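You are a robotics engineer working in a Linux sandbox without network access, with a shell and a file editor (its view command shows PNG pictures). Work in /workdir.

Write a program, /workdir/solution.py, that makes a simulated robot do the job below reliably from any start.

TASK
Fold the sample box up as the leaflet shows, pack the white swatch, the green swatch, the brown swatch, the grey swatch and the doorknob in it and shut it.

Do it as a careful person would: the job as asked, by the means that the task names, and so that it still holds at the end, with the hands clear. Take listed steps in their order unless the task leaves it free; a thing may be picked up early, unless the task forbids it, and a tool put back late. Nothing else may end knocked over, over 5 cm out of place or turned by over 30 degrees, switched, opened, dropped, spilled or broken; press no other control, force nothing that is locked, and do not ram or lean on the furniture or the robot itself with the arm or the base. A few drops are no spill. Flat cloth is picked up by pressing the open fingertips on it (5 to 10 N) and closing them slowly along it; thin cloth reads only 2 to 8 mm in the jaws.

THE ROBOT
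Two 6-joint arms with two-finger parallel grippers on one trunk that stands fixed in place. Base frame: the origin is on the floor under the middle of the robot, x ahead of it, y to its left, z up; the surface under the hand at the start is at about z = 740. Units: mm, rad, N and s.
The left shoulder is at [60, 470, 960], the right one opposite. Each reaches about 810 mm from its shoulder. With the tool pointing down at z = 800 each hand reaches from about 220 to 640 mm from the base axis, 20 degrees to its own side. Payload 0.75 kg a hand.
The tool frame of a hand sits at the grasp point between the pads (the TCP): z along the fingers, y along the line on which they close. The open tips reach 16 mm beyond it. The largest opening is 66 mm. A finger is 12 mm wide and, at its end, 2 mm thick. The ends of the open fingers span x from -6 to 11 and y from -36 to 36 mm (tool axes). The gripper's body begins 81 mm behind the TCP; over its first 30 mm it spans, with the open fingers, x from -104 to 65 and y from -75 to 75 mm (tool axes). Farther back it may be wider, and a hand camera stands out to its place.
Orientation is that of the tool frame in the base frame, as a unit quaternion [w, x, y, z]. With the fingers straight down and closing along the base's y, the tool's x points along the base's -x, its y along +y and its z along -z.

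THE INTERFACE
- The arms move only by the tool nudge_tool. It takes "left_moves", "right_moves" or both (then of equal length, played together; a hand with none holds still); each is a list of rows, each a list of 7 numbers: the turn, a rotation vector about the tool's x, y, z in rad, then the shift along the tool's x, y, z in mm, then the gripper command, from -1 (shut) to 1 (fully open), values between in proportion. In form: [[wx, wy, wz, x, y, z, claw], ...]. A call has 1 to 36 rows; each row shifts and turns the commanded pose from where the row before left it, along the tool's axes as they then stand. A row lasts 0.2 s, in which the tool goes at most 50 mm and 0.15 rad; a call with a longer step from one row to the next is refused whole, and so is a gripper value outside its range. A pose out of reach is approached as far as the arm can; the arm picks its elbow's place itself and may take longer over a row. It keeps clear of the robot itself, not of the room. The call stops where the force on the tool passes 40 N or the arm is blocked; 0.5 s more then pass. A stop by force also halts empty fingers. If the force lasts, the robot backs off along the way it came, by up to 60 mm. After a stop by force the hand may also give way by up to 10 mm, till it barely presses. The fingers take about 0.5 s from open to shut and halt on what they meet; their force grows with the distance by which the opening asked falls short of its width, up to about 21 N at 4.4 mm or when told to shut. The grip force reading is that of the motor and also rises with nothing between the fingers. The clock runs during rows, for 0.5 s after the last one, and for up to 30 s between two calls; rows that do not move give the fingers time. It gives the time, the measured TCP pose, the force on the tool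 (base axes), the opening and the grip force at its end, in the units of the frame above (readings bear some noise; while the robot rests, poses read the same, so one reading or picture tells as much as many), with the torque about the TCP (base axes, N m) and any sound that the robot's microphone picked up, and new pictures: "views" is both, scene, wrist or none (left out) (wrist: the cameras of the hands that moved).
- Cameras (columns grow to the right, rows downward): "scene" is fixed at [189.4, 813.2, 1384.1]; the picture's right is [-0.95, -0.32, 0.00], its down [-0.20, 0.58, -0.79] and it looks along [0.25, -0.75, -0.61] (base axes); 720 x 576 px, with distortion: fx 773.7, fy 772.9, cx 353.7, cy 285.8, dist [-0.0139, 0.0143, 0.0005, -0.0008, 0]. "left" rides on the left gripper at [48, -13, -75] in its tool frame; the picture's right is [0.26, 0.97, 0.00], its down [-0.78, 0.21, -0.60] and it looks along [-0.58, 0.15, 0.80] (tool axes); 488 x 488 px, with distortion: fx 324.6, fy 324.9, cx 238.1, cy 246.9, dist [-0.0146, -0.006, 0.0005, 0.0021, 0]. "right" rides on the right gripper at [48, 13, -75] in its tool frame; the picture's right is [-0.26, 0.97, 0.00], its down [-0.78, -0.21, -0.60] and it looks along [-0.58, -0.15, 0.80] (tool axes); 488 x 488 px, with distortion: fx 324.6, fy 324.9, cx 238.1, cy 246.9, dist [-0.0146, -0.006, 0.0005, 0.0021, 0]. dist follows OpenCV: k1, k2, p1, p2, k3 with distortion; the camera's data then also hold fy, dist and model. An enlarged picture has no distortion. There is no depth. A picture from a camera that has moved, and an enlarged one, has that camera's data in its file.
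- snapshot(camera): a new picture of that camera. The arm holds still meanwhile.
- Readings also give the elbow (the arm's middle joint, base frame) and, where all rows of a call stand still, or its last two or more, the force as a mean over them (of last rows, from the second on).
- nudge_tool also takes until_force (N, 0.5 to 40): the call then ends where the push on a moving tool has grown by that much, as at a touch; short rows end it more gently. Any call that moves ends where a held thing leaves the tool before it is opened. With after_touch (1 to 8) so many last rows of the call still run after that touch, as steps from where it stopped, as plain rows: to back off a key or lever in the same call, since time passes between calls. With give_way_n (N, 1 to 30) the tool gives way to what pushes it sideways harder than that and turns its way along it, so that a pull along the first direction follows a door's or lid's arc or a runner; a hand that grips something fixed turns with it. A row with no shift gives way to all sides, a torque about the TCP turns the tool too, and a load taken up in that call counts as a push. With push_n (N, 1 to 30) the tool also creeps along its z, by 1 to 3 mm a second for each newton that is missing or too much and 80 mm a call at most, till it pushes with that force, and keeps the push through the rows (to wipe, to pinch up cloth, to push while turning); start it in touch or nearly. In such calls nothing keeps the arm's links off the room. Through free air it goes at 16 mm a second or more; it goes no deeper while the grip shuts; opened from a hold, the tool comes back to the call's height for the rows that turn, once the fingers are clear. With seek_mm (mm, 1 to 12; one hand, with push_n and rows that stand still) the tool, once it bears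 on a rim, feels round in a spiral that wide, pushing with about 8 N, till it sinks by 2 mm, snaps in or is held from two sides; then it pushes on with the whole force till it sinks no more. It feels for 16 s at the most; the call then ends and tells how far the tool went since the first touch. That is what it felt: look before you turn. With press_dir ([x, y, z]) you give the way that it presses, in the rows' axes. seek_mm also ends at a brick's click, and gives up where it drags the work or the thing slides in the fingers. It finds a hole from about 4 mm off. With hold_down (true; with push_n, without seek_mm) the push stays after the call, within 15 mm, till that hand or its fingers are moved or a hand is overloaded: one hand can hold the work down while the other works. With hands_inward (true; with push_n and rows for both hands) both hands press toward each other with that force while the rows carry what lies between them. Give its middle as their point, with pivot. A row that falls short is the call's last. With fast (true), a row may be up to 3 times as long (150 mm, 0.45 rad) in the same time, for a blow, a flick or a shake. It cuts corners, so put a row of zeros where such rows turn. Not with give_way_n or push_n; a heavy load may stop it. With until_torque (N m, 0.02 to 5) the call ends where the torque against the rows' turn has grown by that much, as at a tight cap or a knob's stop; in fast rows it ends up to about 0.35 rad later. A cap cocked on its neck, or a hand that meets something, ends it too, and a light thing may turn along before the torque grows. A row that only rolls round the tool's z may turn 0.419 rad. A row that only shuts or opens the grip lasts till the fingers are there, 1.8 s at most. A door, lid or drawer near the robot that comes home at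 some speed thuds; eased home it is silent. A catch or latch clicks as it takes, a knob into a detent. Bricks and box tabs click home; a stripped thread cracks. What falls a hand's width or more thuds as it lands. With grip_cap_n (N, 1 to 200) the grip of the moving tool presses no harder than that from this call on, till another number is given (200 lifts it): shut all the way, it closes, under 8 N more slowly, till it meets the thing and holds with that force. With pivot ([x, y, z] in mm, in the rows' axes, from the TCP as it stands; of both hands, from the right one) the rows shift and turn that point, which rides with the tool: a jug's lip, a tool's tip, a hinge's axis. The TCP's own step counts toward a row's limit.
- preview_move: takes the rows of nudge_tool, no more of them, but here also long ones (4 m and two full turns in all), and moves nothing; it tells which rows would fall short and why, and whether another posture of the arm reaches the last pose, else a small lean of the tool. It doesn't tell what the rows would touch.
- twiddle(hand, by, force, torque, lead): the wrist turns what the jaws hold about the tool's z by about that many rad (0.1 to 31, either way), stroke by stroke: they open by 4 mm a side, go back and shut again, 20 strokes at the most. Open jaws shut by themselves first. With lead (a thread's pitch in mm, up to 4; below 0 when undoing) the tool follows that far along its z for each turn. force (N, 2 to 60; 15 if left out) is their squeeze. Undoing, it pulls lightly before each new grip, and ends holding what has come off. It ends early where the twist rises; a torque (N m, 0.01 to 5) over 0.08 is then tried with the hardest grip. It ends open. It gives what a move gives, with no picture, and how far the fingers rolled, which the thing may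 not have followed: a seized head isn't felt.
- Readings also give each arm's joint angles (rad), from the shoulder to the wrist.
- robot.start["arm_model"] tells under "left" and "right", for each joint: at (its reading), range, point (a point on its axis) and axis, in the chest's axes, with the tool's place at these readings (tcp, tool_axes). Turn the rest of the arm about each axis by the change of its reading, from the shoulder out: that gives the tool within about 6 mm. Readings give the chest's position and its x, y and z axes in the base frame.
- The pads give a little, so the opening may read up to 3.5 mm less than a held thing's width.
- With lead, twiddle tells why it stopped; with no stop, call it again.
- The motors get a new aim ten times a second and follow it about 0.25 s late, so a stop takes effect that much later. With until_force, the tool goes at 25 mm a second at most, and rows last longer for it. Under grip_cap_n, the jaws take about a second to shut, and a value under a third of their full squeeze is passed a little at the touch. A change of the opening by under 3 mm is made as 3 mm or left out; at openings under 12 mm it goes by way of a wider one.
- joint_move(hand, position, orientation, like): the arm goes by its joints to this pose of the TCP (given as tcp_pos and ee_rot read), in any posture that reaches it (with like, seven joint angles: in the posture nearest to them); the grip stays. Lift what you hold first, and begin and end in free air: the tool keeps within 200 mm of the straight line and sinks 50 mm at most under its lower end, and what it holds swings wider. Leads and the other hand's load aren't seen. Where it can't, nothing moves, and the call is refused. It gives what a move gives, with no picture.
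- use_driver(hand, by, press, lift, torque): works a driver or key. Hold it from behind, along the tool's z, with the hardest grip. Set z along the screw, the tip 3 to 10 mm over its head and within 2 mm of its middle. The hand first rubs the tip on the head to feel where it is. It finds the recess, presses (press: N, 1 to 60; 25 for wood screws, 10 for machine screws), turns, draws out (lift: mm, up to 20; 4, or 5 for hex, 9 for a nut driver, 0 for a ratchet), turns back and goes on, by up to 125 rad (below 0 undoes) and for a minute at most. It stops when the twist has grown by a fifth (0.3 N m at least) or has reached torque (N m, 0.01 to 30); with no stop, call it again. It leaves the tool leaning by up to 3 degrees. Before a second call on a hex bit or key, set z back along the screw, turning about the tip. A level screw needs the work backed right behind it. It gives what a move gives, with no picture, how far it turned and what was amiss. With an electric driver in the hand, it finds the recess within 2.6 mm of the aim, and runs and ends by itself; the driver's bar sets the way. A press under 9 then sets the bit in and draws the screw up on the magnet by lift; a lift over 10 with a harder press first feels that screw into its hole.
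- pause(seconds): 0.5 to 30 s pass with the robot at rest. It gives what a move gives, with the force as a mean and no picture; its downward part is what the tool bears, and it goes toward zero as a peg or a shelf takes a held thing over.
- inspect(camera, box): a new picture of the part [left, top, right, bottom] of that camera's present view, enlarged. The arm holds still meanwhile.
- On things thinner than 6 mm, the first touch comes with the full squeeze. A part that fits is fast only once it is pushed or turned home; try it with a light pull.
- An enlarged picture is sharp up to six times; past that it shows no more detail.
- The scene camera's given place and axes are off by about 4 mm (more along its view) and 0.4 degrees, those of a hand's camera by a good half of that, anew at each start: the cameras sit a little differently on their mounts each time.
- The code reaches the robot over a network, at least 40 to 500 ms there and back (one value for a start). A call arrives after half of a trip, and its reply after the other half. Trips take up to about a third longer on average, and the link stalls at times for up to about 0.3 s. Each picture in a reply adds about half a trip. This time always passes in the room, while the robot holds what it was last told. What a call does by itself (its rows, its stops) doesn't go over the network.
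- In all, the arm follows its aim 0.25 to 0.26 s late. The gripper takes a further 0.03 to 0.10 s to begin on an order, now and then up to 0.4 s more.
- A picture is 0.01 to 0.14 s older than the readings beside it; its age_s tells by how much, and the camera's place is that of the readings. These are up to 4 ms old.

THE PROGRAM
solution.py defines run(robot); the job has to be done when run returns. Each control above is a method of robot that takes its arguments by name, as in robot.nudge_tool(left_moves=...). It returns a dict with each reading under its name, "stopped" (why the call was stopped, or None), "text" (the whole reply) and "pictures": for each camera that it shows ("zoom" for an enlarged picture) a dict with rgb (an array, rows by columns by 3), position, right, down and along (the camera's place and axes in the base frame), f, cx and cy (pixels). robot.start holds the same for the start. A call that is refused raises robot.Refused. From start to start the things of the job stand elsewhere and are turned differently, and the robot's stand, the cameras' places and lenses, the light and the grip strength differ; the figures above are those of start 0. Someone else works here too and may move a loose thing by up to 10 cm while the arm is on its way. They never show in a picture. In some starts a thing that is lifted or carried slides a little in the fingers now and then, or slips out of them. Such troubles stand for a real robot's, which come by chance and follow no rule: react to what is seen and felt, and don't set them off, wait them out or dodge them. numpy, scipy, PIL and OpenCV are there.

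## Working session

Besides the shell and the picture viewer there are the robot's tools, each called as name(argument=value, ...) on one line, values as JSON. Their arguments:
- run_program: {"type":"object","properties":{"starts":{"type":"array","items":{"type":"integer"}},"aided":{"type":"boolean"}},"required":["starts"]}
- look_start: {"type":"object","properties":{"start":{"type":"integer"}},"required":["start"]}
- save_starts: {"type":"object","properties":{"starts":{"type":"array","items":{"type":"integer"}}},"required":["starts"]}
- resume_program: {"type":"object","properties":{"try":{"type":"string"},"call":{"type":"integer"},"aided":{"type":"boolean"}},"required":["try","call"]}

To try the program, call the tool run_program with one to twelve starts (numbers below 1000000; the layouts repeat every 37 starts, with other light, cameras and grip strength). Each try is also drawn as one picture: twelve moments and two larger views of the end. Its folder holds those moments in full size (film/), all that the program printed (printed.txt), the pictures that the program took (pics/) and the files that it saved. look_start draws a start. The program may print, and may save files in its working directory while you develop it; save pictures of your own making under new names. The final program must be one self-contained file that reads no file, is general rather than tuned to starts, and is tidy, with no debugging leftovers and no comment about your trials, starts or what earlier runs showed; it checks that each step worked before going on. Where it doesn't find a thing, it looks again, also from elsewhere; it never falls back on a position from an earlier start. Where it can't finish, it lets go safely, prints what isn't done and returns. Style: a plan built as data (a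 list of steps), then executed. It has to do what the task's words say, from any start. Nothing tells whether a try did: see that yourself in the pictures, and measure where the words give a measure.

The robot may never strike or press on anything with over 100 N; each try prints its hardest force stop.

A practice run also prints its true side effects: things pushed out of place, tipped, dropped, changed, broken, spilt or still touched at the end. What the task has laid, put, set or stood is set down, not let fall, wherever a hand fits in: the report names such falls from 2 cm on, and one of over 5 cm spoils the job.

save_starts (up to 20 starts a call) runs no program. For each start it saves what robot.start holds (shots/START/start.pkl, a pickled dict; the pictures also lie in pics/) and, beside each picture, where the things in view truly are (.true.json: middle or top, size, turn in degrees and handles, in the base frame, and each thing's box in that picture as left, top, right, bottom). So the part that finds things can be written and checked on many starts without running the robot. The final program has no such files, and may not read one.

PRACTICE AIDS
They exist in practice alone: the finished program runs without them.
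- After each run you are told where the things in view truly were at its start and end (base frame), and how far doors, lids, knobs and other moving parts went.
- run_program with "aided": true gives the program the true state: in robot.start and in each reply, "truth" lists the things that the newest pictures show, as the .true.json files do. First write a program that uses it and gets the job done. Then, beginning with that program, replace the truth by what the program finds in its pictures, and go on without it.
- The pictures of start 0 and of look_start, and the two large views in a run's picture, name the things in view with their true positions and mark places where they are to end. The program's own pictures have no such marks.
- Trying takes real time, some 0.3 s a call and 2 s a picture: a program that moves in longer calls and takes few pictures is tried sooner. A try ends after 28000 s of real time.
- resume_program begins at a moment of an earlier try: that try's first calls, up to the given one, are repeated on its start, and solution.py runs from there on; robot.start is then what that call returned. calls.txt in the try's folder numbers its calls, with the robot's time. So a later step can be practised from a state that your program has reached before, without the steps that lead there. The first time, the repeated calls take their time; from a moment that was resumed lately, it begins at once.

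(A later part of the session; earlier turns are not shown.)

```bash
cd /workdir && cat dev.py | sed -n 1,153p
```

```text
from boxm import *
import pickle,itertools
np.set_printoptions(precision=1,suppress=True,linewidth=200)
OTHER={'left':'right','right':'left'}
def up(T,d): return pose(T[:3,:3],T[:3,3]+[0,0,d])
class Job(Rig):
    def __init__(s,robot):
        super().__init__(robot); s.ang={}; s.calls=0; s.claim={h:None for h in SIGN}
    def take(s,r):
        s.calls+=1
        snd=[l for l in r['text'].split('\n') if l and not l.startswith(('left','right','clock','chest','stopped','stops','truth','true'))]
        if snd: print('   TEXT',[x[:100] for x in snd])
        return super().take(r)
    @property
    def B(s): return flat(s.boxes[-1])
    def sync(s):
        b,a=truth(s.r['truth']); s.boxes[-1]=b; s.ang.update(a)
    def rep(s,n,h=None,off=(0,0,15.5)):
        x='' if h is None else '%s w%.0f f%s '%(tf(inv(s.B)@s.arm[h].true(),off).round(),s.r[h+'_width'],np.round(np.array(s.r[h+'_ft_force'])@s.B[:3,:3]).astype(int))
        print(n,x+brief(s.r))
    def solve_path(s,h,Ts):
        a=s.arm[h]; qs=[]; q=None
        try:
            for T in Ts: q=a.motor(T,np.array([0,0,0,0,1.,0])+(ik(h,T) if ik(h,T) is not None else 0) if q is None else q); qs.append(q)
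        except ValueError: return None
        qs=np.array(qs)
        return None if len(qs)>1 and np.abs(np.diff(qs,axis=0)).max()>2 else qs
    def best(s,h,cands,avoid=None,w=66,skip=None):
        """cands: (cost, poses, payload); picks the one that reaches with most margin and room"""
        out=[]; card=None if skip is None else cloud(s.B,s.ang,skip)
        for cost,Ts,pay in cands:
            qs=s.solve_path(h,Ts)
            if qs is None: continue
            m=min((qs-QMIN).min(),(QMAX-qs).min(),np.abs(qs[:,4]).min()-.15,(qs[:,2].min()-.35)/2)/D
            A=np.vstack([balls(h,T,q,w) for T,q in zip(Ts,qs)]); c=room(A); o=60 if avoid is None else gap(A,avoid)
            k=gap(A,card) if card is not None and len(card) else 99
            out.append((cost+max(0,15-m)*.6+max(0,20-c)*1.+max(0,40-o)*.5+max(0,10-k)*2,(round(m),round(c),round(o),round(k)),A,pay))
        if not out: raise RuntimeError(h+' cannot reach')
        b=min(out,key=lambda t:t[0]); return b
    def travel(s,grip=None,views=None,**goals):
        paths={}
        for h,T in goals.items():
            a=s.arm[h]; q0=a.at; q1=s.solve_path(h,[T])[0]; n=max(2,int(np.abs(q1-q0).max()/.25)+1); z=min(a.goal()[2,3],T[2,3]); P=[]
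            for t in np.arange(1,n+1)/n:
                X=a.true(q0+(q1-q0)*t); X[2,3]=max(X[2,3],z); P.append(W(X,grip))
            paths[h]=P
        return s.move(step=40,free=True,views=views,**paths)
    def park(s,*hs): s.travel(**{h:home(h) for h in hs})
    def land(s,h,T,force,**kw):
        s.move(free=True,**{h:up(T,14)}); s.move(step=4,**{h:up(T,-1)}); s.press(h,[0,0,-10]); return s.press(h,[0,0,-force],**kw)
    def leave(s,h,d=90,grip=None,**kw):
        a=s.arm[h]; a.at=a.q.copy(); T=a.true(); return s.move(**{h:[W(T,None,rows=2),W(up(T,8),grip,step=5),up(T,d)]},**kw)
    def holds(s,h,spots):
        C=[]
        for k,p in enumerate(spots):
            p=tf(s.B,[*p,3]); rad=np.arctan2(*(p-SHOULDER[h])[1::-1])
            for t,da,roll in itertools.product((10,20,30,40),(-40,-20,0,20,40),(0,90,-90,150,-150)):
                R=rz(rad+da*D)@ry(np.pi-t*D)@rz(roll*D); low=np.abs(R[2,:2])@[5.5,2]; T=tip(R,p+[0,0,low])
                C.append((k*.3+t*.08+abs(roll)*.005,[up(T,70),T],T))
        return C
    def hold(s,h,spots,avoid,force=20):
        c,m,A,T=s.best(h,s.holds(h,spots),avoid,0,()); print('hold',h,m,tf(inv(s.B)@T,[0,0,15.5]))
        s.travel(grip=-1,**{h:up(T,70)}); s.land(h,T,force); s.claim[h]=A; s.rep('held',h)
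    def shift(s,h,n,b,spots=(0,20,-20,40,-40)):
        th=s.ang[n]; M=flat(b)@inv(s.B); C=[]
        for (i,x),beta,sx in itertools.product(enumerate(spots),(0,10,-10,20,-20),(1,-1)):
            T=s.jaws(s.crease(n),th-90,beta,sx,rx(th*D)@[x,24,0],0); C.append((i*.3+abs(beta)*.15,[up(T,60),T,M@T,up(M@T,60)],T))
        _,m,A,T=s.best(h,C,None,40); print('shift',m); T=inv(s.B)@T
        s.travel(grip=.3,views='wrist',**{h:up(s.B@T,60)}); s.sync(); b0=s.boxes[-1]
        s.move(step=12,free=True,**{h:s.B@T}); s.move(hold=3,opt=dict(grip_cap_n=200),**{h:W(None,-1,rows=3)}); s.rep('pinched',h)
        s.move(step=8,**{h:[up(flat(b0+(b-b0)*t)@T,1) for t in np.linspace(0,1,5)]}); s.rep('moved',h)
        s.move(views='wrist',**{h:[W(None,.3,rows=3),up(flat(b)@T,60)]}); s.sync(); s.rep('shifted')
    def side(s,h,n,spots,holdspots,upto=135):
        s.prise(h,n,51,spots)
        _,m,A,P=s.best(h,s.pushes(n,51,spots,upto)); print('push',m)
        s.hold(OTHER[h],holdspots,np.vstack([A,s.body(h)])); s.sync(); _,m,A,P=s.best(h,s.pushes(n,51,spots,upto),s.claim[OTHER[h]]); s.push(h,P,n)
    def body(s,h): a=s.arm[h]; return balls(h,a.true(),a.q,s.r[h+'_width'])
    def free(s,h): s.leave(h); s.claim[h]=None; s.park(h)
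    def crease(s,n): return frames(s.B,s.ang)[PANELS[n][0]]@HINGE[n]
    def jaws(s,H,alpha,beta,sx,p,off):
        """tool pose in the crease's frame: rolled by alpha, leaning by beta; the point off (y: outward) of the tips lies at p"""
        R=rx(alpha*D)@ry(beta*D)@np.diag([sx,-sx,-1.]); return H@tip(R,p,[5.5*sx*np.sign(beta),-sx*off,15.5])
    def stroke(s,H,k,r,th0,th1,a0=-2.6,amax=32):
        """poses and openings that carry the flap's end from th0 to th1 while the inner tip stays on the parent"""
        x,beta,sx,d=k; out=[]
        end=lambda th:(rx(th*D)@[0,r,-1.5]+[0,d,-1.5])[1:]
        E=end(th0); h=max(0,(rx(-a0*D)@[0,*E])[2])
        for th in np.linspace(th0,th1,max(2,int((th1-th0)/6)+1)):
            E=end(th); rho=np.hypot(*E); al=np.clip(np.arctan2(E[1],E[0])/D-np.arcsin(min(1,h/rho))/D,a0,amax)
            _,y,z=rx(-al*D)@[0,*E]; w=y-z*np.tan(5*D); out.append((s.jaws(H,al,beta,sx,[x,-d,1],-w/2),w,al,th))
        return out
    def prise(s,h,n,r,spots,cap=12,bias=2,press=25,d=None,seq=(28,46)):
        d=59.5-r if d is None else d
        def path(k):
            H=s.crease(n); P=[s.jaws(H,a,k[1],k[2],[k[0],-d,1.5],-w/2) for a,w in((-2.6,66),(15,66),(32,66))]
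            return [up(P[0],50)]+P
        _,m,A,k=s.best(h,[(i*.3+abs(beta)*.15,path((x,beta,sx,d)),(x,beta,sx,d)) for i,x in enumerate(spots) for beta in(0,8,-8,16,-16,24,-24) for sx in(1,-1)],s.claim[OTHER[h]])
        print('prise',n,m,k); P=path(k); s.travel(grip=1,views='wrist',**{h:P[0]}); s.sync(); P=path(k); H=s.crease(n)
        s.land(h,P[1],press); f=np.array([0,0,-press]); G=lambda w:np.clip(w/33-1,-1,1); th0=s.ang.get(n,0)+(s.ang['inner'] if n=='top' else 0); a0=-2.6; arm=s.arm[h]
        def seat():
            p=tf(inv(H)@arm.true(),[5.5*k[2]*np.sign(k[1]),k[2]*33,15.5]); return H@pose(p=[p[0]-k[0],0,p[2]-1]),-p[1]
        for i in range(3):
            m=np.array(s.r[h+'_moment'])@H[:3,0]/(press*.033); H2,d2=seat(); print('  bal %.2f d %.1f dz %.1f'%(m,d2,H2[2,3]-H[2,3]))
            if -.7<m<.05: break
            a0+=np.clip((m+.3)*.9,-.8,1); s.move(**{h:W(s.jaws(H2,a0,k[1],k[2],[k[0],-d2,1],-33),1,f,rows=2)})
        H,d=seat(); k=(*k[:3],d)
        for th1 in seq:
            S=s.stroke(H,k,r,th0,th1,a0); fb=f-H[:3,1]*bias
            s.move(hold=3,step=3,opt=dict(grip_cap_n=cap),**{h:[W(S[0][0],G(S[0][1]-10),fb,rows=2)]}); s.rep(' shut g%.0f'%s.r[h+'_finger_force'],h)
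            s.move(step=4,hold=8,views='wrist',**{h:[W(T,G(w-10),fb) for T,w,al,th in S[1:]]}); s.rep(' up %.0f a%.0f w%.0f'%(th1,S[-1][2],S[-1][1]),h)
            s.move(step=5,views='wrist',**{h:[W(s.jaws(H,S[-1][2],k[1],k[2],[k[0],-d,1],-33),1,f),W(s.jaws(H,a0,k[1],k[2],[k[0],-d,1],-33),1,f,step=8)]}); s.sync(); th0=s.ang[n]+(s.ang['inner'] if n=='top' else 0); s.rep(' set',h)
        s.leave(h,60)
    def pushes(s,n,r,spots,upto,stiff=4.4,tilts=(0,-12,-24,12)):
        C=[]; H=s.crease(n); th0=s.ang[n]
        for (i,x),beta,sx,al in itertools.product(enumerate(spots),(0,10,-10,20,-20,30,-30),(1,-1),tilts):
            P=[]; lap0=min(17,r*np.sin(th0*D)-3); a=al
            for k,th in enumerate([th0]+list(np.linspace(th0,upto,14))):
                lap=np.interp(th,[th0,85],[lap0,min(lap0,11)]); pad=min(th,85+al) if 0 else max(th,85+al)
                a=al+max(0,th-110)*.8*(al<0); pad=max(th,85+a)
                p=rx(th*D)@[0,r,-1.5]-rx(pad*D)@[0,lap,0]+[x,6*(k==0),0]
                f=H[:3,:3]@rx(th*D)@[0,0,stiff*min(th-th0,.43*th+7)/(r-lap*(th>85+a))]
                P.append(W(s.jaws(H,a,beta,sx,p,33),1,f))
            C.append((i*.3+abs(beta)*.12+al*.05,[up(P[0].T,50)]+[w.T for w in P[::2]],P))
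        return C
    def push(s,h,P,n,wait=6):
        s.travel(grip=1,**{h:up(P[0].T,50)}); s.move(free=True,**{h:P[0]}); s.move(step=5,views='wrist',**{h:P[1:]}); s.rep('pushed',h)
        print('  lag',s.crease(n)[:3,:3].T@(s.arm[h].goal()-s.arm[h].true())[:3,3]); s.take(s.robot.pause(seconds=wait)); s.rep(' held')
        back=[W(w.T,1,w.force*.4) for w in P[-3:5:-2]]; T=pose(back[-1].T[:3,:3],back[-1].T[:3,3]+s.crease(n)[:3,1]*8)
        s.move(step=10,views='wrist',**{h:back+[T,W(up(T,50),step=30)]}); s.sync(); s.rep('set')
def ear(s,h,n,upto=135,wait=5):
    H=s.crease(n); th0=s.ang.get(n,0); up_=np.sign(H[2,0]); C=[]
    for beta,sx,ph in itertools.product((0,10,-10,20,-20),(1,-1),(0,25,50)):
        P=[]
        for k,th in enumerate([th0]+list(np.linspace(th0,upto,14))):
            turn=np.clip(th,ph,upto-ph); E=H@pose(rx(th*D)); nrm=(H@pose(rx(turn*D)))[:3,2]; nrm=unit(nrm*[1,1,0])
            R=aim(DOWN,np.cross(nrm,DOWN)*sx); rad=unit((H[:3,3]-SHOULDER[h])*[1,1,0]); R=rv(np.cross(DOWN,rad)*beta*D)@R
            p=tf(E,[up_*(106.5+20),36,-1.5-7*(k==0)]); sg=-np.sign(R[:,1]@nrm)
            pad=np.array([[x,sg*y,z] for x,y,z in((6,33,15.5),(-5,33,15.5),(14,35.8,-16),(-17,35.8,-16))]); out=((pad-[0,sg*33,15.5])@R.T@E[:3,2]).max()
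            P.append(W(tip(R,p-E[:3,2]*out,[0,sg*33,15.5]),1,E[:3,2]*1.2*min(th-th0,.43*th+7)/36))
        C.append((abs(beta)*.2+ph*.1,[up(P[0].T,60)]+[w.T for w in P[::2]],P))
    return C
def ear_go(s,h,n,wait=5):
    s.sync(); _,m,A,P=s.best(h,ear(s,h,n),s.claim[OTHER[h]]); print('ear',n,m)
    s.travel(grip=1,**{h:up(P[0].T,60)}); s.move(free=True,step=15,**{h:P[0]}); s.move(step=10,views='wrist',**{h:P[1:]}); s.rep('pushed',h); s.take(s.robot.pause(seconds=wait))
    back=[W(w.T,1) for w in P[-3:6:-2]]
    s.move(step=14,views='wrist',**{h:back+[W(up(back[-1].T,60),step=30)]}); s.sync(); s.rep('set')
def play(robot,steps,resume=None):
    if resume:
        g=pickle.load(open(resume,'rb')); g.robot=robot; g.r=robot.start; first=g.step
    else: g=Job(robot); first=0
    for i in range(first,len(steps)):
        steps[i](g); g.step=i+1; rb,r=g.robot,g.r; g.robot=g.r=None
        pickle.dump(g,open(f'st{i+1}.pkl','wb')); g.robot,g.r=rb,r; print(f'== step {i+1} done, call {g.calls}')
```

```bash
cd /workdir && cat dev3.py dev4.py
```

```text
from dev2 import *
RAD={'near side':51,'far side':51,'near wing':42.5,'far wing':42.5,'tuck':42.7,'top':56.9,'inner':50.1}
def profile(n,th):
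    """outer face of the flap in the crease's frame: root and end (y, z)"""
    if n=='top': o=rx(th/2*D)@[0,6.8,0]; r=50.1
    else: o=np.zeros(3); r=RAD[n]
    return (o+rx(th*D)@[0,0,-1.5])[1:],(o+rx(th*D)@[0,r,-1.5])[1:]
def stroke2(n,d,th0,th1,a0,amax):
    rel=lambda p,al:(rx(-al*D)@[0,p[0]+d,p[1]-1.5])[1:]
    h=max(0,rel(profile(n,th0)[1],a0)[1]); out=[]
    for th in np.linspace(th0,th1,max(2,int((th1-th0)/6)+1)):
        A,E=profile(n,th); e=rel(E,0); al=np.clip(np.arctan2(e[1],e[0])/D-np.arcsin(min(1,h/np.hypot(*e)))/D,a0,amax)
        if th0>45: al=max(al,a0+(amax-a0)*min(1,(th-th0)/35))
        a,e=rel(A,al),rel(E,al); w=e[0]-e[1]*np.tan(5*D)
        if a[1]<0<e[1]: w=max(w,a[0]+(e[0]-a[0])*-a[1]/(e[1]-a[1]))
        out.append((al,w,th))
    return out
def crease(s,h,n,spots,top,goal,amax=45,betas=(0,6,-6,12,-12)):
    arm=s.arm[h]; H0=lambda:s.crease(n)
    def depth(th): return min(66-profile(n,th)[1][0]-(4.5 if n=='top' else 6.5 if th<20 else 4),(1.5 if n=='inner' else 11)+50*(th>5),(.8 if top<160 else .88)*RAD[n])
    def path(k,d):
        P=[s.jaws(H0(),a,k[1],k[2],[k[0],-d,1.5],-w/2) for a,w in((-2.6,66),(10,66),(20,66),(33,66),(amax,50),(amax,0))]
        return [up(P[0],50)]+P
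    _,m,A,k=s.best(h,[(i*.3+abs(beta)*.5,path((x,beta,sx),9),(x,beta,sx)) for i,x in enumerate(spots) for beta in betas for sx in(1,-1)],s.claim[OTHER[h]])
    x,beta,sx=k; P=path(k,depth(angle(s,n))); s.travel(grip=1,views='wrist',**{h:P[0]}); s.sync()
    rad=(P[1][:3,3]-SHOULDER[h])*[1,1,0]; back=max(0,unit(rad)@H0()[:3,1])
    print('crease',n,m,k,'reach %.0f back %.1f'%(np.linalg.norm(rad),back))
    press=24+5*back; bias=3+5*back
    def seat():
        T=inv(H)@arm.true(); p=tf(T,[5.5*sx*np.sign(beta),sx*s.r[h+'_width']/2,15.5]); return p,np.arctan2(-sx*T[2,1],-sx*T[1,1])/D
    def at(H,al,w): return s.jaws(H,al,beta,sx,[x,-d,1],-w/2)
    for i in range(7):
        th0=angle(s,n); H=H0(); d=depth(th0); a0=np.interp(th0,[1,4,12,40],[-2.6,-2.2,0,3])
        s.land(h,at(H,a0,66),22)
        p,al=seat(); H=H@pose(p=[p[0]-x,p[1]+d,p[2]-1]); dd=-p[1]
        th1,cap,over,wait=(25+23*(n in('top','inner')),7,8,3) if th0<5 else (th0+50,7,8,3) if th0<26 else (120,12,4,1) if th0<50 else (top,200,0,5)
        S=stroke2(n,dd,th0,th1,a0,amax); F=lambda th:DOWN*(press-4*(th1>100))-H[:3,1]*bias if th0<50 else DOWN*np.interp(th,[90,150],[17,22])
        s.move(hold=3,step=3,opt=dict(grip_cap_n=cap),**{h:[W(at(H,*S[0][:2]),G(S[0][1]-over),DOWN*20,rows=2)]}); w0=s.r[h+'_width']
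        s.move(step=7,hold=2,**{h:[W(at(H,al,w),G(w-over),F(th)) for al,w,th in S[1:]]}); p,al=seat(); w1=s.r[h+'_width']; fz=np.array(s.r[h+'_ft_force'])@H[:3,:3]
        s.take(s.robot.pause(seconds=wait)); a2=angle_now(s,n); g=s.r[h+'_finger_force']; H=H@pose(p=[0,p[1]+d,0]); b0=s.boxes[-1][:2]
        s.move(step=8,**{h:[W(at(H,al,min(66,w1+25)),G(w1+25),DOWN*10),W(at(H,3,66),1,DOWN*10)]}); s.leave(h,15,views='wrist'); s.sync(); th0=angle(s,n)
        print('  %d d%.0f: shut w%.0f/%.0f up w%.0f/%.0f al%.0f tip%s f%s g%.0f th %.0f set %.0f'%(th1,dd,w0,S[0][1],w1,S[-1][1],al,p[1:],fz[1:].round(),g,a2,th0),s.boxes[-1][:2]-b0,s.ang.get('top') if n in('top','inner') else '')
        if th0>=goal: break
    s.move(**{h:up(arm.goal(),65)}); s.rep('done')
def roll2(s,h,holdspots,zt=28):
    def path(sx):
        H=s.crease('front'); f=lambda y,z:H[:3,:3]@[0,y,z]
        def key(y,z,al,w,F=(0,0)): return W(s.jaws(H,al,0,sx,[0,y,z],w/2),G(w),f(*F))
        def arc(V,s1,z,F):
            L=rx(90*D)@([0,51.2,0]+rx(V/2*D)@[0,6.8,0]+rx(V*D)@[0,s1,-1.5]); d=np.array([0,1.5,z])-L
            return key(1.5,z,min(0,np.arctan2(d[2],d[1])/D),np.linalg.norm(d),F)
        return [[key(68,60,-45,66),key(68,8,-45,66),key(68,-.5,-45,66,(0,-5))],[key(45,-.5,-45,66,(-5,-4))],[key(28,10,-45,66,(-5,0))],[key(12,22,-45,62,(-5,1))],[key(1.5,zt,-42,56,(-7,0))],
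                [arc(105,33,zt,(-6,-3))],[arc(120,33,zt,(-4,-6))],[arc(135,34,25,(-2,-7))],[arc(150,36,22,(0,-6))],[arc(165,38,18,(0,-4))],[arc(178,40,14,(0,-2))]]
    _,m,A,sx=s.best(h,[(0,[w.T for p in path(sx) for w in p],sx) for sx in(1,-1)],s.claim[OTHER[h]],50); print('roll',m,sx)
    s.hold(OTHER[h],holdspots,np.vstack([A,s.body(h)]),22)
    s.travel(grip=1,views='wrist',**{h:up(path(sx)[0][0].T,20)}); s.sync(); P=path(sx)
    for p in P: s.move(step=7,views='both',opt=dict(grip_cap_n=200),**{h:p}); s.rep(' roll %s'%tf(inv(s.B)@p[-1].T,[0,0,15.5]).round(),h)
    s.move(hold=3,views='both',**{h:W(None,-1,rows=3)}); s.rep(' squeezed',h); s.take(s.robot.pause(seconds=3)); s.rep(' held')
    s.move(views='both',**{h:[W(None,.2,rows=3),up(P[-1][-1].T,80)]}); s.sync(); s.rep(' set')

def lift(s,h,holdspots,phi=78):
    def path(sx):
        P=[]
        for t in np.linspace(0,1,8):
            a=dict(s.ang); a['front']=s.ang['front']+(phi-s.ang['front'])*t; a['top']-=10*t
            E=frames(s.B,a)['inner']@HINGE['inner']; P.append(tip(aim(-E[:3,1],E[:3,0]*sx),tf(E,[0,26,0])))
        return P
    _,m,A,sx=s.best(h,[(0,[path(sx)[0]@pose(p=[0,0,-45])]+path(sx),sx) for sx in(1,-1)],s.claim[OTHER[h]],30); print('front lift',m,sx)
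    s.hold(OTHER[h],holdspots,np.vstack([A,s.body(h)]),22)
    s.travel(grip=.3,views='wrist',**{h:path(sx)[0]@pose(p=[0,0,-45])}); s.sync(); P=path(sx)
    s.move(step=15,free=True,**{h:P[0]}); s.move(hold=2,opt=dict(grip_cap_n=200),**{h:W(None,-1,rows=3)}); s.rep(' pinched',h)
    s.move(step=10,**{h:P[1:]}); s.rep(' turned',h); s.take(s.robot.pause(seconds=5))
    s.move(step=12,views='wrist',**{h:[P[-2],P[-3],P[-4],W(None,.3,rows=3),W(P[-4]@pose(p=[0,0,-45]),step=25),up(P[-4]@pose(p=[0,0,-45]),30)]}); s.sync(); s.rep(' set')
def roll3(s,h,zt=36):
    def path(sx):
        H=s.crease('front'); f=lambda y,z:H[:3,:3]@[0,y,z]
        def key(y,z,al,w,F=(0,0)): return W(s.jaws(H,al,0,sx,[0,y,z],w/2),G(w),f(*F))
        def arc(F,V,s1,s2,f):
            T=min(88,V-15); L=rx(F*D)@([0,51.2,0]+rx(T*D)@[0,6.8,0]+rx(V*D)@[0,s1,-1.5]); Tr=rx(F*D)@[0,s2,-1.5]; d=Tr-L
            return key(*Tr[1:],min(0,np.arctan2(d[2],d[1])/D),np.linalg.norm(d),f)
        p=rx(s.ang['front']*D)@[0,zt,-6]
        return [[key(p[1]+45,p[2]+32,-55,66),key(*p[1:],-55,66)],[key(*(rx(62*D)@[0,zt,-1.5])[1:],-55,66,(-3,2))],[key(*(rx(80*D)@[0,zt,-1.5])[1:],-55,66,(-4,1))],
                [arc(84,85,30,zt,(-5,-1))],[arc(88,100,32,zt-2,(-5,-4))],[arc(90,115,33,30,(-4,-6))],[arc(90,130,34,26,(-3,-8))],[arc(90,145,35,22,(-1,-8))],[arc(90,160,37,18,(0,-6))],[arc(90,178,40,14,(0,-2))]]
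    _,m,A,sx=s.best(h,[(0,[w.T for p in path(sx) for w in p],sx) for sx in(1,-1)],s.claim[OTHER[h]],50); print('roll',m,sx)
    s.travel(grip=1,views='wrist',**{h:up(path(sx)[0][0].T,20)}); s.sync(); P=path(sx)
    for p in P: s.move(step=7,views='both',opt=dict(grip_cap_n=200),**{h:p}); s.rep(' roll %s'%tf(inv(s.B)@p[-1].T,[0,0,15.5]).round(),h)
    s.move(hold=3,views='both',**{h:W(None,-1,rows=3)}); s.rep(' squeezed',h); s.take(s.robot.pause(seconds=3)); s.rep(' held')
    s.move(views='both',**{h:[W(None,.2,rows=3),up(P[-1][-1].T,80)]}); s.sync(); s.rep(' set')
def brace_w(n,d,th,al):
    y,z=(rx(-al*D)@[0,profile(n,th)[1][0]+d,profile(n,th)[1][1]-1.5])[1:]; return y-z*np.tan(5*D)
def brace(s,h,n,avoid,spots,th=89,d=35):
    arm=s.arm[h]
    def path(k):
        P=[s.jaws(s.crease(n),k[3],k[1],k[2],[k[0],-d,1.5],-w/2) for w in (66,brace_w(n,d,90,k[3]))]
        return [up(P[0],70)]+P
    _,m,A,k=s.best(h,[(i*.3+abs(beta)*.1+al*.1,path((x,beta,sx,al)),(x,beta,sx,al)) for i,x in enumerate(spots) for beta in (0,10,-10,20,-20,30,-30) for sx in(1,-1) for al in (6,15,25)],avoid,60,(n,))
    print('brace',n,m,k); x,beta,sx,al=k; s.claim[h]=A
    s.travel(grip=1,views='wrist',**{h:path(k)[0]}); s.sync(); H=s.crease(n); s.land(h,path(k)[1],20)
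    p=tf(inv(H)@arm.true(),[5.5*sx*np.sign(beta),sx*33,15.5]); s.braced=(H@pose(p=[p[0]-x,p[1]+d,p[2]-1]),k,d,-p[1],n); tighten(s,h,th)
def tighten(s,h,th):
    H,(x,beta,sx,al),d,dd,n=s.braced; w=brace_w(n,dd,th,al)
    s.move(step=3,views='wrist',opt=dict(grip_cap_n=200),**{h:W(s.jaws(H,al,beta,sx,[x,-d,1],-w/2),G(w+1.5),DOWN*20)}); s.rep(' braced w%.0f'%w,h)
def unbrace(s,h):
    H,(x,beta,sx,al),d,dd,n=s.braced
    s.move(step=5,**{h:W(s.jaws(H,al,beta,sx,[x,-d,1],-33),1,DOWN*12)}); s.leave(h,80); s.claim[h]=None
def fork_path(s,sx,x=0,zt=38):
    H=s.crease('front'); f=lambda y,z:H[:3,:3]@[0,y,z]
    def key(y,z,al,w,F=(0,0)): return W(s.jaws(H,al,0,sx,[x,y,z],w/2),G(w),f(*F))
    def arc(F,V,s1,s2,f):
        T=min(88,V-8); L=rx(F*D)@([0,51.2,0]+rx(T*D)@[0,6.8,0]+rx(V*D)@[0,s1,-1.5]); Tr=rx(F*D)@[0,s2,-1.5]; d=Tr-L
        return key(*Tr[1:],min(0,np.arctan2(d[2],d[1])/D),np.linalg.norm(d),f)
    p=rx(s.ang['front']*D)@[0,40,-17]; p[2]=max(p[2],6)
    return [[key(p[1]+35,p[2]+45,-52,66),key(p[1]+35,p[2]+15,-52,66),key(*p[1:],-52,66)],[key(*(rx(62*D)@[0,zt,-1.5])[1:],-55,66,(-3,1)),key(*(rx(80*D)@[0,zt,-1.5])[1:],-58,66,(-6,0)),key(1,zt,-58,66,(-8,0))],
            [arc(90,60,28,zt,(-8,0))],[arc(90,68,30,zt-2,(-7,-12))],
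            [arc(90,95,32,zt-4,(-6,-6))],[arc(90,115,33,30,(-5,-8))],[arc(90,130,34,26,(-4,-9))],[arc(90,145,35,22,(-2,-9))],[arc(90,160,37,18,(0,-7))],[arc(90,178,40,14,(0,-2))]]
def lift_path(s,sx,x=0,phi=72):
    P=[]
    for t in np.linspace(0,1,8):
        a=dict(s.ang); a['front']=s.ang['front']+(phi-s.ang['front'])*t; a['top']-=5*t
        E=frames(s.B,a)['inner']@HINGE['inner']; P.append(tip(aim(-E[:3,1],E[:3,0]*sx),tf(E,[x,26,0])))
    return [P[0]@pose(p=[0,0,-45])]+P
def front1(s,h='left'):
    _,m,A,k=s.best(h,[(0,lift_path(s,sx,x),(sx,x)) for sx in(1,-1) for x in (-30,)],None,30); print('lift',m,k)
    brace(s,OTHER[h],'far side',np.vstack([A,s.body(h)]),(20,35,0))
    s.travel(grip=.3,views='wrist',**{h:lift_path(s,*k)[0]}); s.sync(); P=lift_path(s,*k)[1:]
    s.move(step=15,free=True,**{h:P[0]}); s.move(hold=2,opt=dict(grip_cap_n=200),**{h:W(None,-1,rows=3)}); s.rep(' pinched',h)
    s.move(step=10,**{h:P[1:]}); s.rep(' turned',h); s.take(s.robot.pause(seconds=5))
    s.move(step=12,views='wrist',**{h:[P[-2],P[-3],P[-4],W(None,.3,rows=3),W(P[-4]@pose(p=[0,0,-45]),step=25),up(P[-4]@pose(p=[0,0,-45]),30)]}); s.sync(); s.rep(' set')
def front2(s,h='left'):
    _,m,A,sx=s.best(h,[(0,[w.T for p in fork_path(s,sx) for w in p],sx) for sx in(1,-1)],s.claim[OTHER[h]],50); print('fork',m,sx); s.claim[h]=A
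    s.travel(grip=1,views='wrist',**{h:up(fork_path(s,sx)[0][0].T,20)}); s.sync(); s.P=fork_path(s,sx)
    for p in s.P[:4]: s.move(step=7,views='both',opt=dict(grip_cap_n=200),**{h:p}); s.rep(' fork %s'%tf(inv(s.B)@p[-1].T,[0,0,15.5]).round(),h)
    tighten(s,OTHER[h],92)
def front3(s,h='left'):
    unbrace(s,OTHER[h]); s.rep(' alone',h); brace(s,OTHER[h],'near side',s.claim[h],(-20,-35,0),92); s.rep(' both',h)
def front4(s,h='left'):
    for p in s.P[4:]: s.move(step=7,views='both',**{h:p}); s.rep(' fork %s'%tf(inv(s.B)@p[-1].T,[0,0,15.5]).round(),h)
    s.move(hold=3,views='both',**{h:W(None,-1,rows=3)}); s.rep(' squeezed',h); s.take(s.robot.pause(seconds=3)); s.rep(' held')
def front5(s,h='left'):
    s.move(views='both',**{h:[W(None,.2,rows=3),up(s.P[-1][-1].T,80)]}); s.sync(); s.rep(' set')
from dev3 import *
def inner_pose(s,sx,x,F,T,V,d,al=None):
    E=frames(s.B,{'front':F,'top':T,'inner':V-T})['inner']@HINGE['inner']
    R=s.crease('front')[:3,:3]@rx((F+V-90 if al is None else al)*D)@np.diag([sx,-sx,-1.])
    return tip(R,tf(E,[x,d,0]))
def set_inner(s,h,x=0,press=28,amax=46):
    arm=s.arm[h]
    def path(sx):
        T,V=s.ang['top'],angle(s,'top'); P=[inner_pose(s,sx,x,0,T,V,14)]
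        P+=[inner_pose(s,sx,x,0,T*(1-t),V+(85-V)*t,14-4*t) for t in np.linspace(0,1,5)[1:]]
        return [P[0]@pose(p=[0,0,-55])]+P+[inner_pose(s,sx,x,0,0,90+amax,1)]
    _,m,A,sx=s.best(h,[(0,path(sx),sx) for sx in(1,-1)],s.claim[OTHER[h]],20); print('inner',m,sx)
    s.travel(grip=-.2,views='wrist',**{h:path(sx)[0]}); s.sync(); P=path(sx); H=s.crease('front')
    s.move(step=15,free=True,**{h:P[1]}); s.move(hold=2,opt=dict(grip_cap_n=200),**{h:W(None,-1,rows=3)}); s.rep(' pinched',h)
    s.move(step=6,**{h:[W(T,-1,DOWN*(4+2*i)) for i,T in enumerate(P[2:-1])]}); s.rep(' flat',h)
    s.move(step=4,**{h:W(inner_pose(s,sx,x,0,0,88,1),-.8,DOWN*12)}); s.rep(' down',h); s.press(h,DOWN*press); s.rep(' pressed',h)
    p=tf(inv(H)@arm.true(),[0,0,15.5]); o=pose(p=H[:3,:3]@[0,0,p[2]-1.5])
    for V in (110,125,90+amax):
        s.move(step=6,views='both',**{h:W(o@inner_pose(s,sx,x,0,0,V,1.5),-1,DOWN*press)}); s.rep(' roll %d'%V,h)
    s.take(s.robot.pause(seconds=5)); s.rep(' held',h)
    s.move(step=10,views='both',**{h:[W(o@inner_pose(s,sx,x,0,0,90,1.5),-1,DOWN*10),W(None,-.3,DOWN*3,rows=3)]}); s.rep(' back',h)
    s.leave(h,70,views='wrist'); s.sync(); s.rep(' set')
def down1(s,h='left'):
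    for p in s.P[4:8]: s.move(step=7,**{h:p}); s.rep(' fork %s'%tf(inv(s.B)@p[-1].T,[0,0,15.5]).round(),h)
    s.sync(); H=s.crease('front')
    s.move(step=5,views='both',**{h:W(s.jaws(H,0,0,-1,[0,1.5,16],14),G(27),H[:3,:3]@[0,-2,-3])}); s.rep('upright',h)
    unbrace(s,OTHER[h]); s.sync(); s.hold(OTHER[h],[(0,20),(0,0),(-20,20),(0,-20)],s.body(h),32); s.sync()
def click(s,h='left'):
    a=s.arm[h]; H=s.crease('front')
    def go(n,y,z,w,g,F,al=0,wait=0,**k):
        s.move(step=4,hold=3,**k,**{h:W(s.jaws(H,al,0,-1,[0,y,z],w/2),g,H[:3,:3]@[0,*F])})
        if wait: s.take(s.robot.pause(seconds=wait))
        s.rep('%s g%.0f'%(n,s.r[h+'_finger_force']),h)
    go('down',1.5,2,29,G(29),(-2,-6),views='both'); go('squeeze',1.5,2.5,22,-1,(0,0),wait=3)
    go('lift',1.5,3,20,-1,(0,10),wait=3); go('out',1.5,3,16,-1,(10,10),wait=3,views='both'); go('out',1.5,3,12,-1,(20,10),wait=3,views='both');go('out',1.5,3,10,-1,(22,16),wait=3,views='both'); go('dn',1.5,1,10,-1,(0,-8),views='both')
def seat_top(s,h='left'):
    s.sync(); H=s.crease('front')
    s.move(**{h:W(s.jaws(H,0,0,-1,[0,-3.4,75],0),-1)},free=True); s.land(h,s.jaws(H,0,0,-1,[0,-3.4,54],0),10); s.rep('top10',h)
    s.press(h,DOWN*25,views='both'); s.rep('top25',h); s.take(s.robot.pause(seconds=3)); s.leave(h,80,views='both'); s.rep('left')
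def raise_back(s,h='right',n='near wing',upto=90):
    def path(sx,rel):
        P=[]
        for b in np.linspace(0,upto,9):
            F=frames(s.B,{**s.ang,'back':b,n:90}); L=F['lid'][:3,:3]; z=-(L[:,2]*np.cos(rel*D)-L[:,1]*np.sin(rel*D))
            P.append(tip(aim(z,np.cross(L[:,0],z)*sx),tf(F[n],[np.sign(HINGE[n][0,1])*(102+22),-270,1.5])))
        return [P[0]@pose(p=[0,0,-50])]+P
    _,m,A,k=s.best(h,[(abs(rel-55)*.1,path(sx,rel),(sx,rel)) for sx in(1,-1) for rel in (45,55,60)],None,20); print('raise',m,k)
    s.hold(OTHER[h],[(0,20),(0,40),(30,40),(0,55)],np.vstack([A,s.body(h)]),15)
    s.travel(grip=-.3,views='wrist',**{h:path(*k)[0]}); s.sync(); P=path(*k)[1:]
    s.move(step=15,free=True,**{h:P[0]}); s.move(hold=2,opt=dict(grip_cap_n=200),**{h:W(None,-1,rows=3)}); s.rep(' pinched',h)
    s.move(step=14,views='both',**{h:P[1:]}); s.rep(' turned',h); s.take(s.robot.pause(seconds=5))
    s.move(step=14,views='both',**{h:[P[-2],P[-3],P[-4],W(None,-.3,rows=3),W(P[-4]@pose(p=[0,0,-60]),step=25)]}); s.sync(); s.rep(' set')
    s.free(OTHER[h])
def lid_pose(s,B,L,a,lean,sx,off=0,u=0):
    F=frames(s.B,{'back':B,'lid':L})['lid']; z=s.B[:3,:3]@[0,np.sin(lean*D),-np.cos(lean*D)]
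    return tip(aim(z,np.cross(s.B[:3,0],z)*sx),tf(F,[u,-142.6-a,-off]))
def shut1(s,h='right',a=110):
    keys=[(s.ang['back'],0,90,25),(s.ang['back'],0,90,3),(70,0,85,3),(90,0,80,3),(90,20,70,3),(90,40,55,3),(90,55,45,3),(90,68,40,3),(90,76,35,3),(90,83,30,3),(90,90,30,3)]
    path=lambda sx:[lid_pose(s,B,L,a,lean,sx,off) for B,L,lean,off in keys]
    _,m,A,sx=s.best(h,[(0,path(sx),sx) for sx in(1,-1)],None,0); print('shut',m,sx); P=path(sx)
    g=OTHER[h]; H=s.crease('front'); Ts=[s.B@tip(aim([0,-.7,-.7],[0,-sx,sx]),[0,92,57]) for sx in(1,-1)]
    _,m,_,T=s.best(g,[(0,[up(T,40),T],T) for T in Ts],A,0); print('holder',m)
    s.travel(grip=-1,**{g:up(T,50)}); s.land(g,T,15); s.rep('held',g)
    s.travel(grip=-1,**{h:pose(P[0][:3,:3],P[0][:3,3]-s.B[:3,1]*70+[0,0,120])}); s.move(**{h:[pose(P[0][:3,:3],P[0][:3,3]-s.B[:3,1]*70),P[0]]},free=True)
    for T,k in list(zip(P,keys))[1:]:
        if k[1]==68: s.leave(g,20); s.move(views='wrist',**{g:s.arm[g].goal()@pose(p=[0,0,-70])})
        s.move(step=12,views='both',**{h:T}); s.rep(str(k),h)
    s.press(h,DOWN*12); s.rep('pressed',h); s.take(s.robot.pause(seconds=5)); s.leave(h,80,views='both'); s.rep('left'); s.take(s.robot.pause(seconds=5)); s.rep('later')
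```

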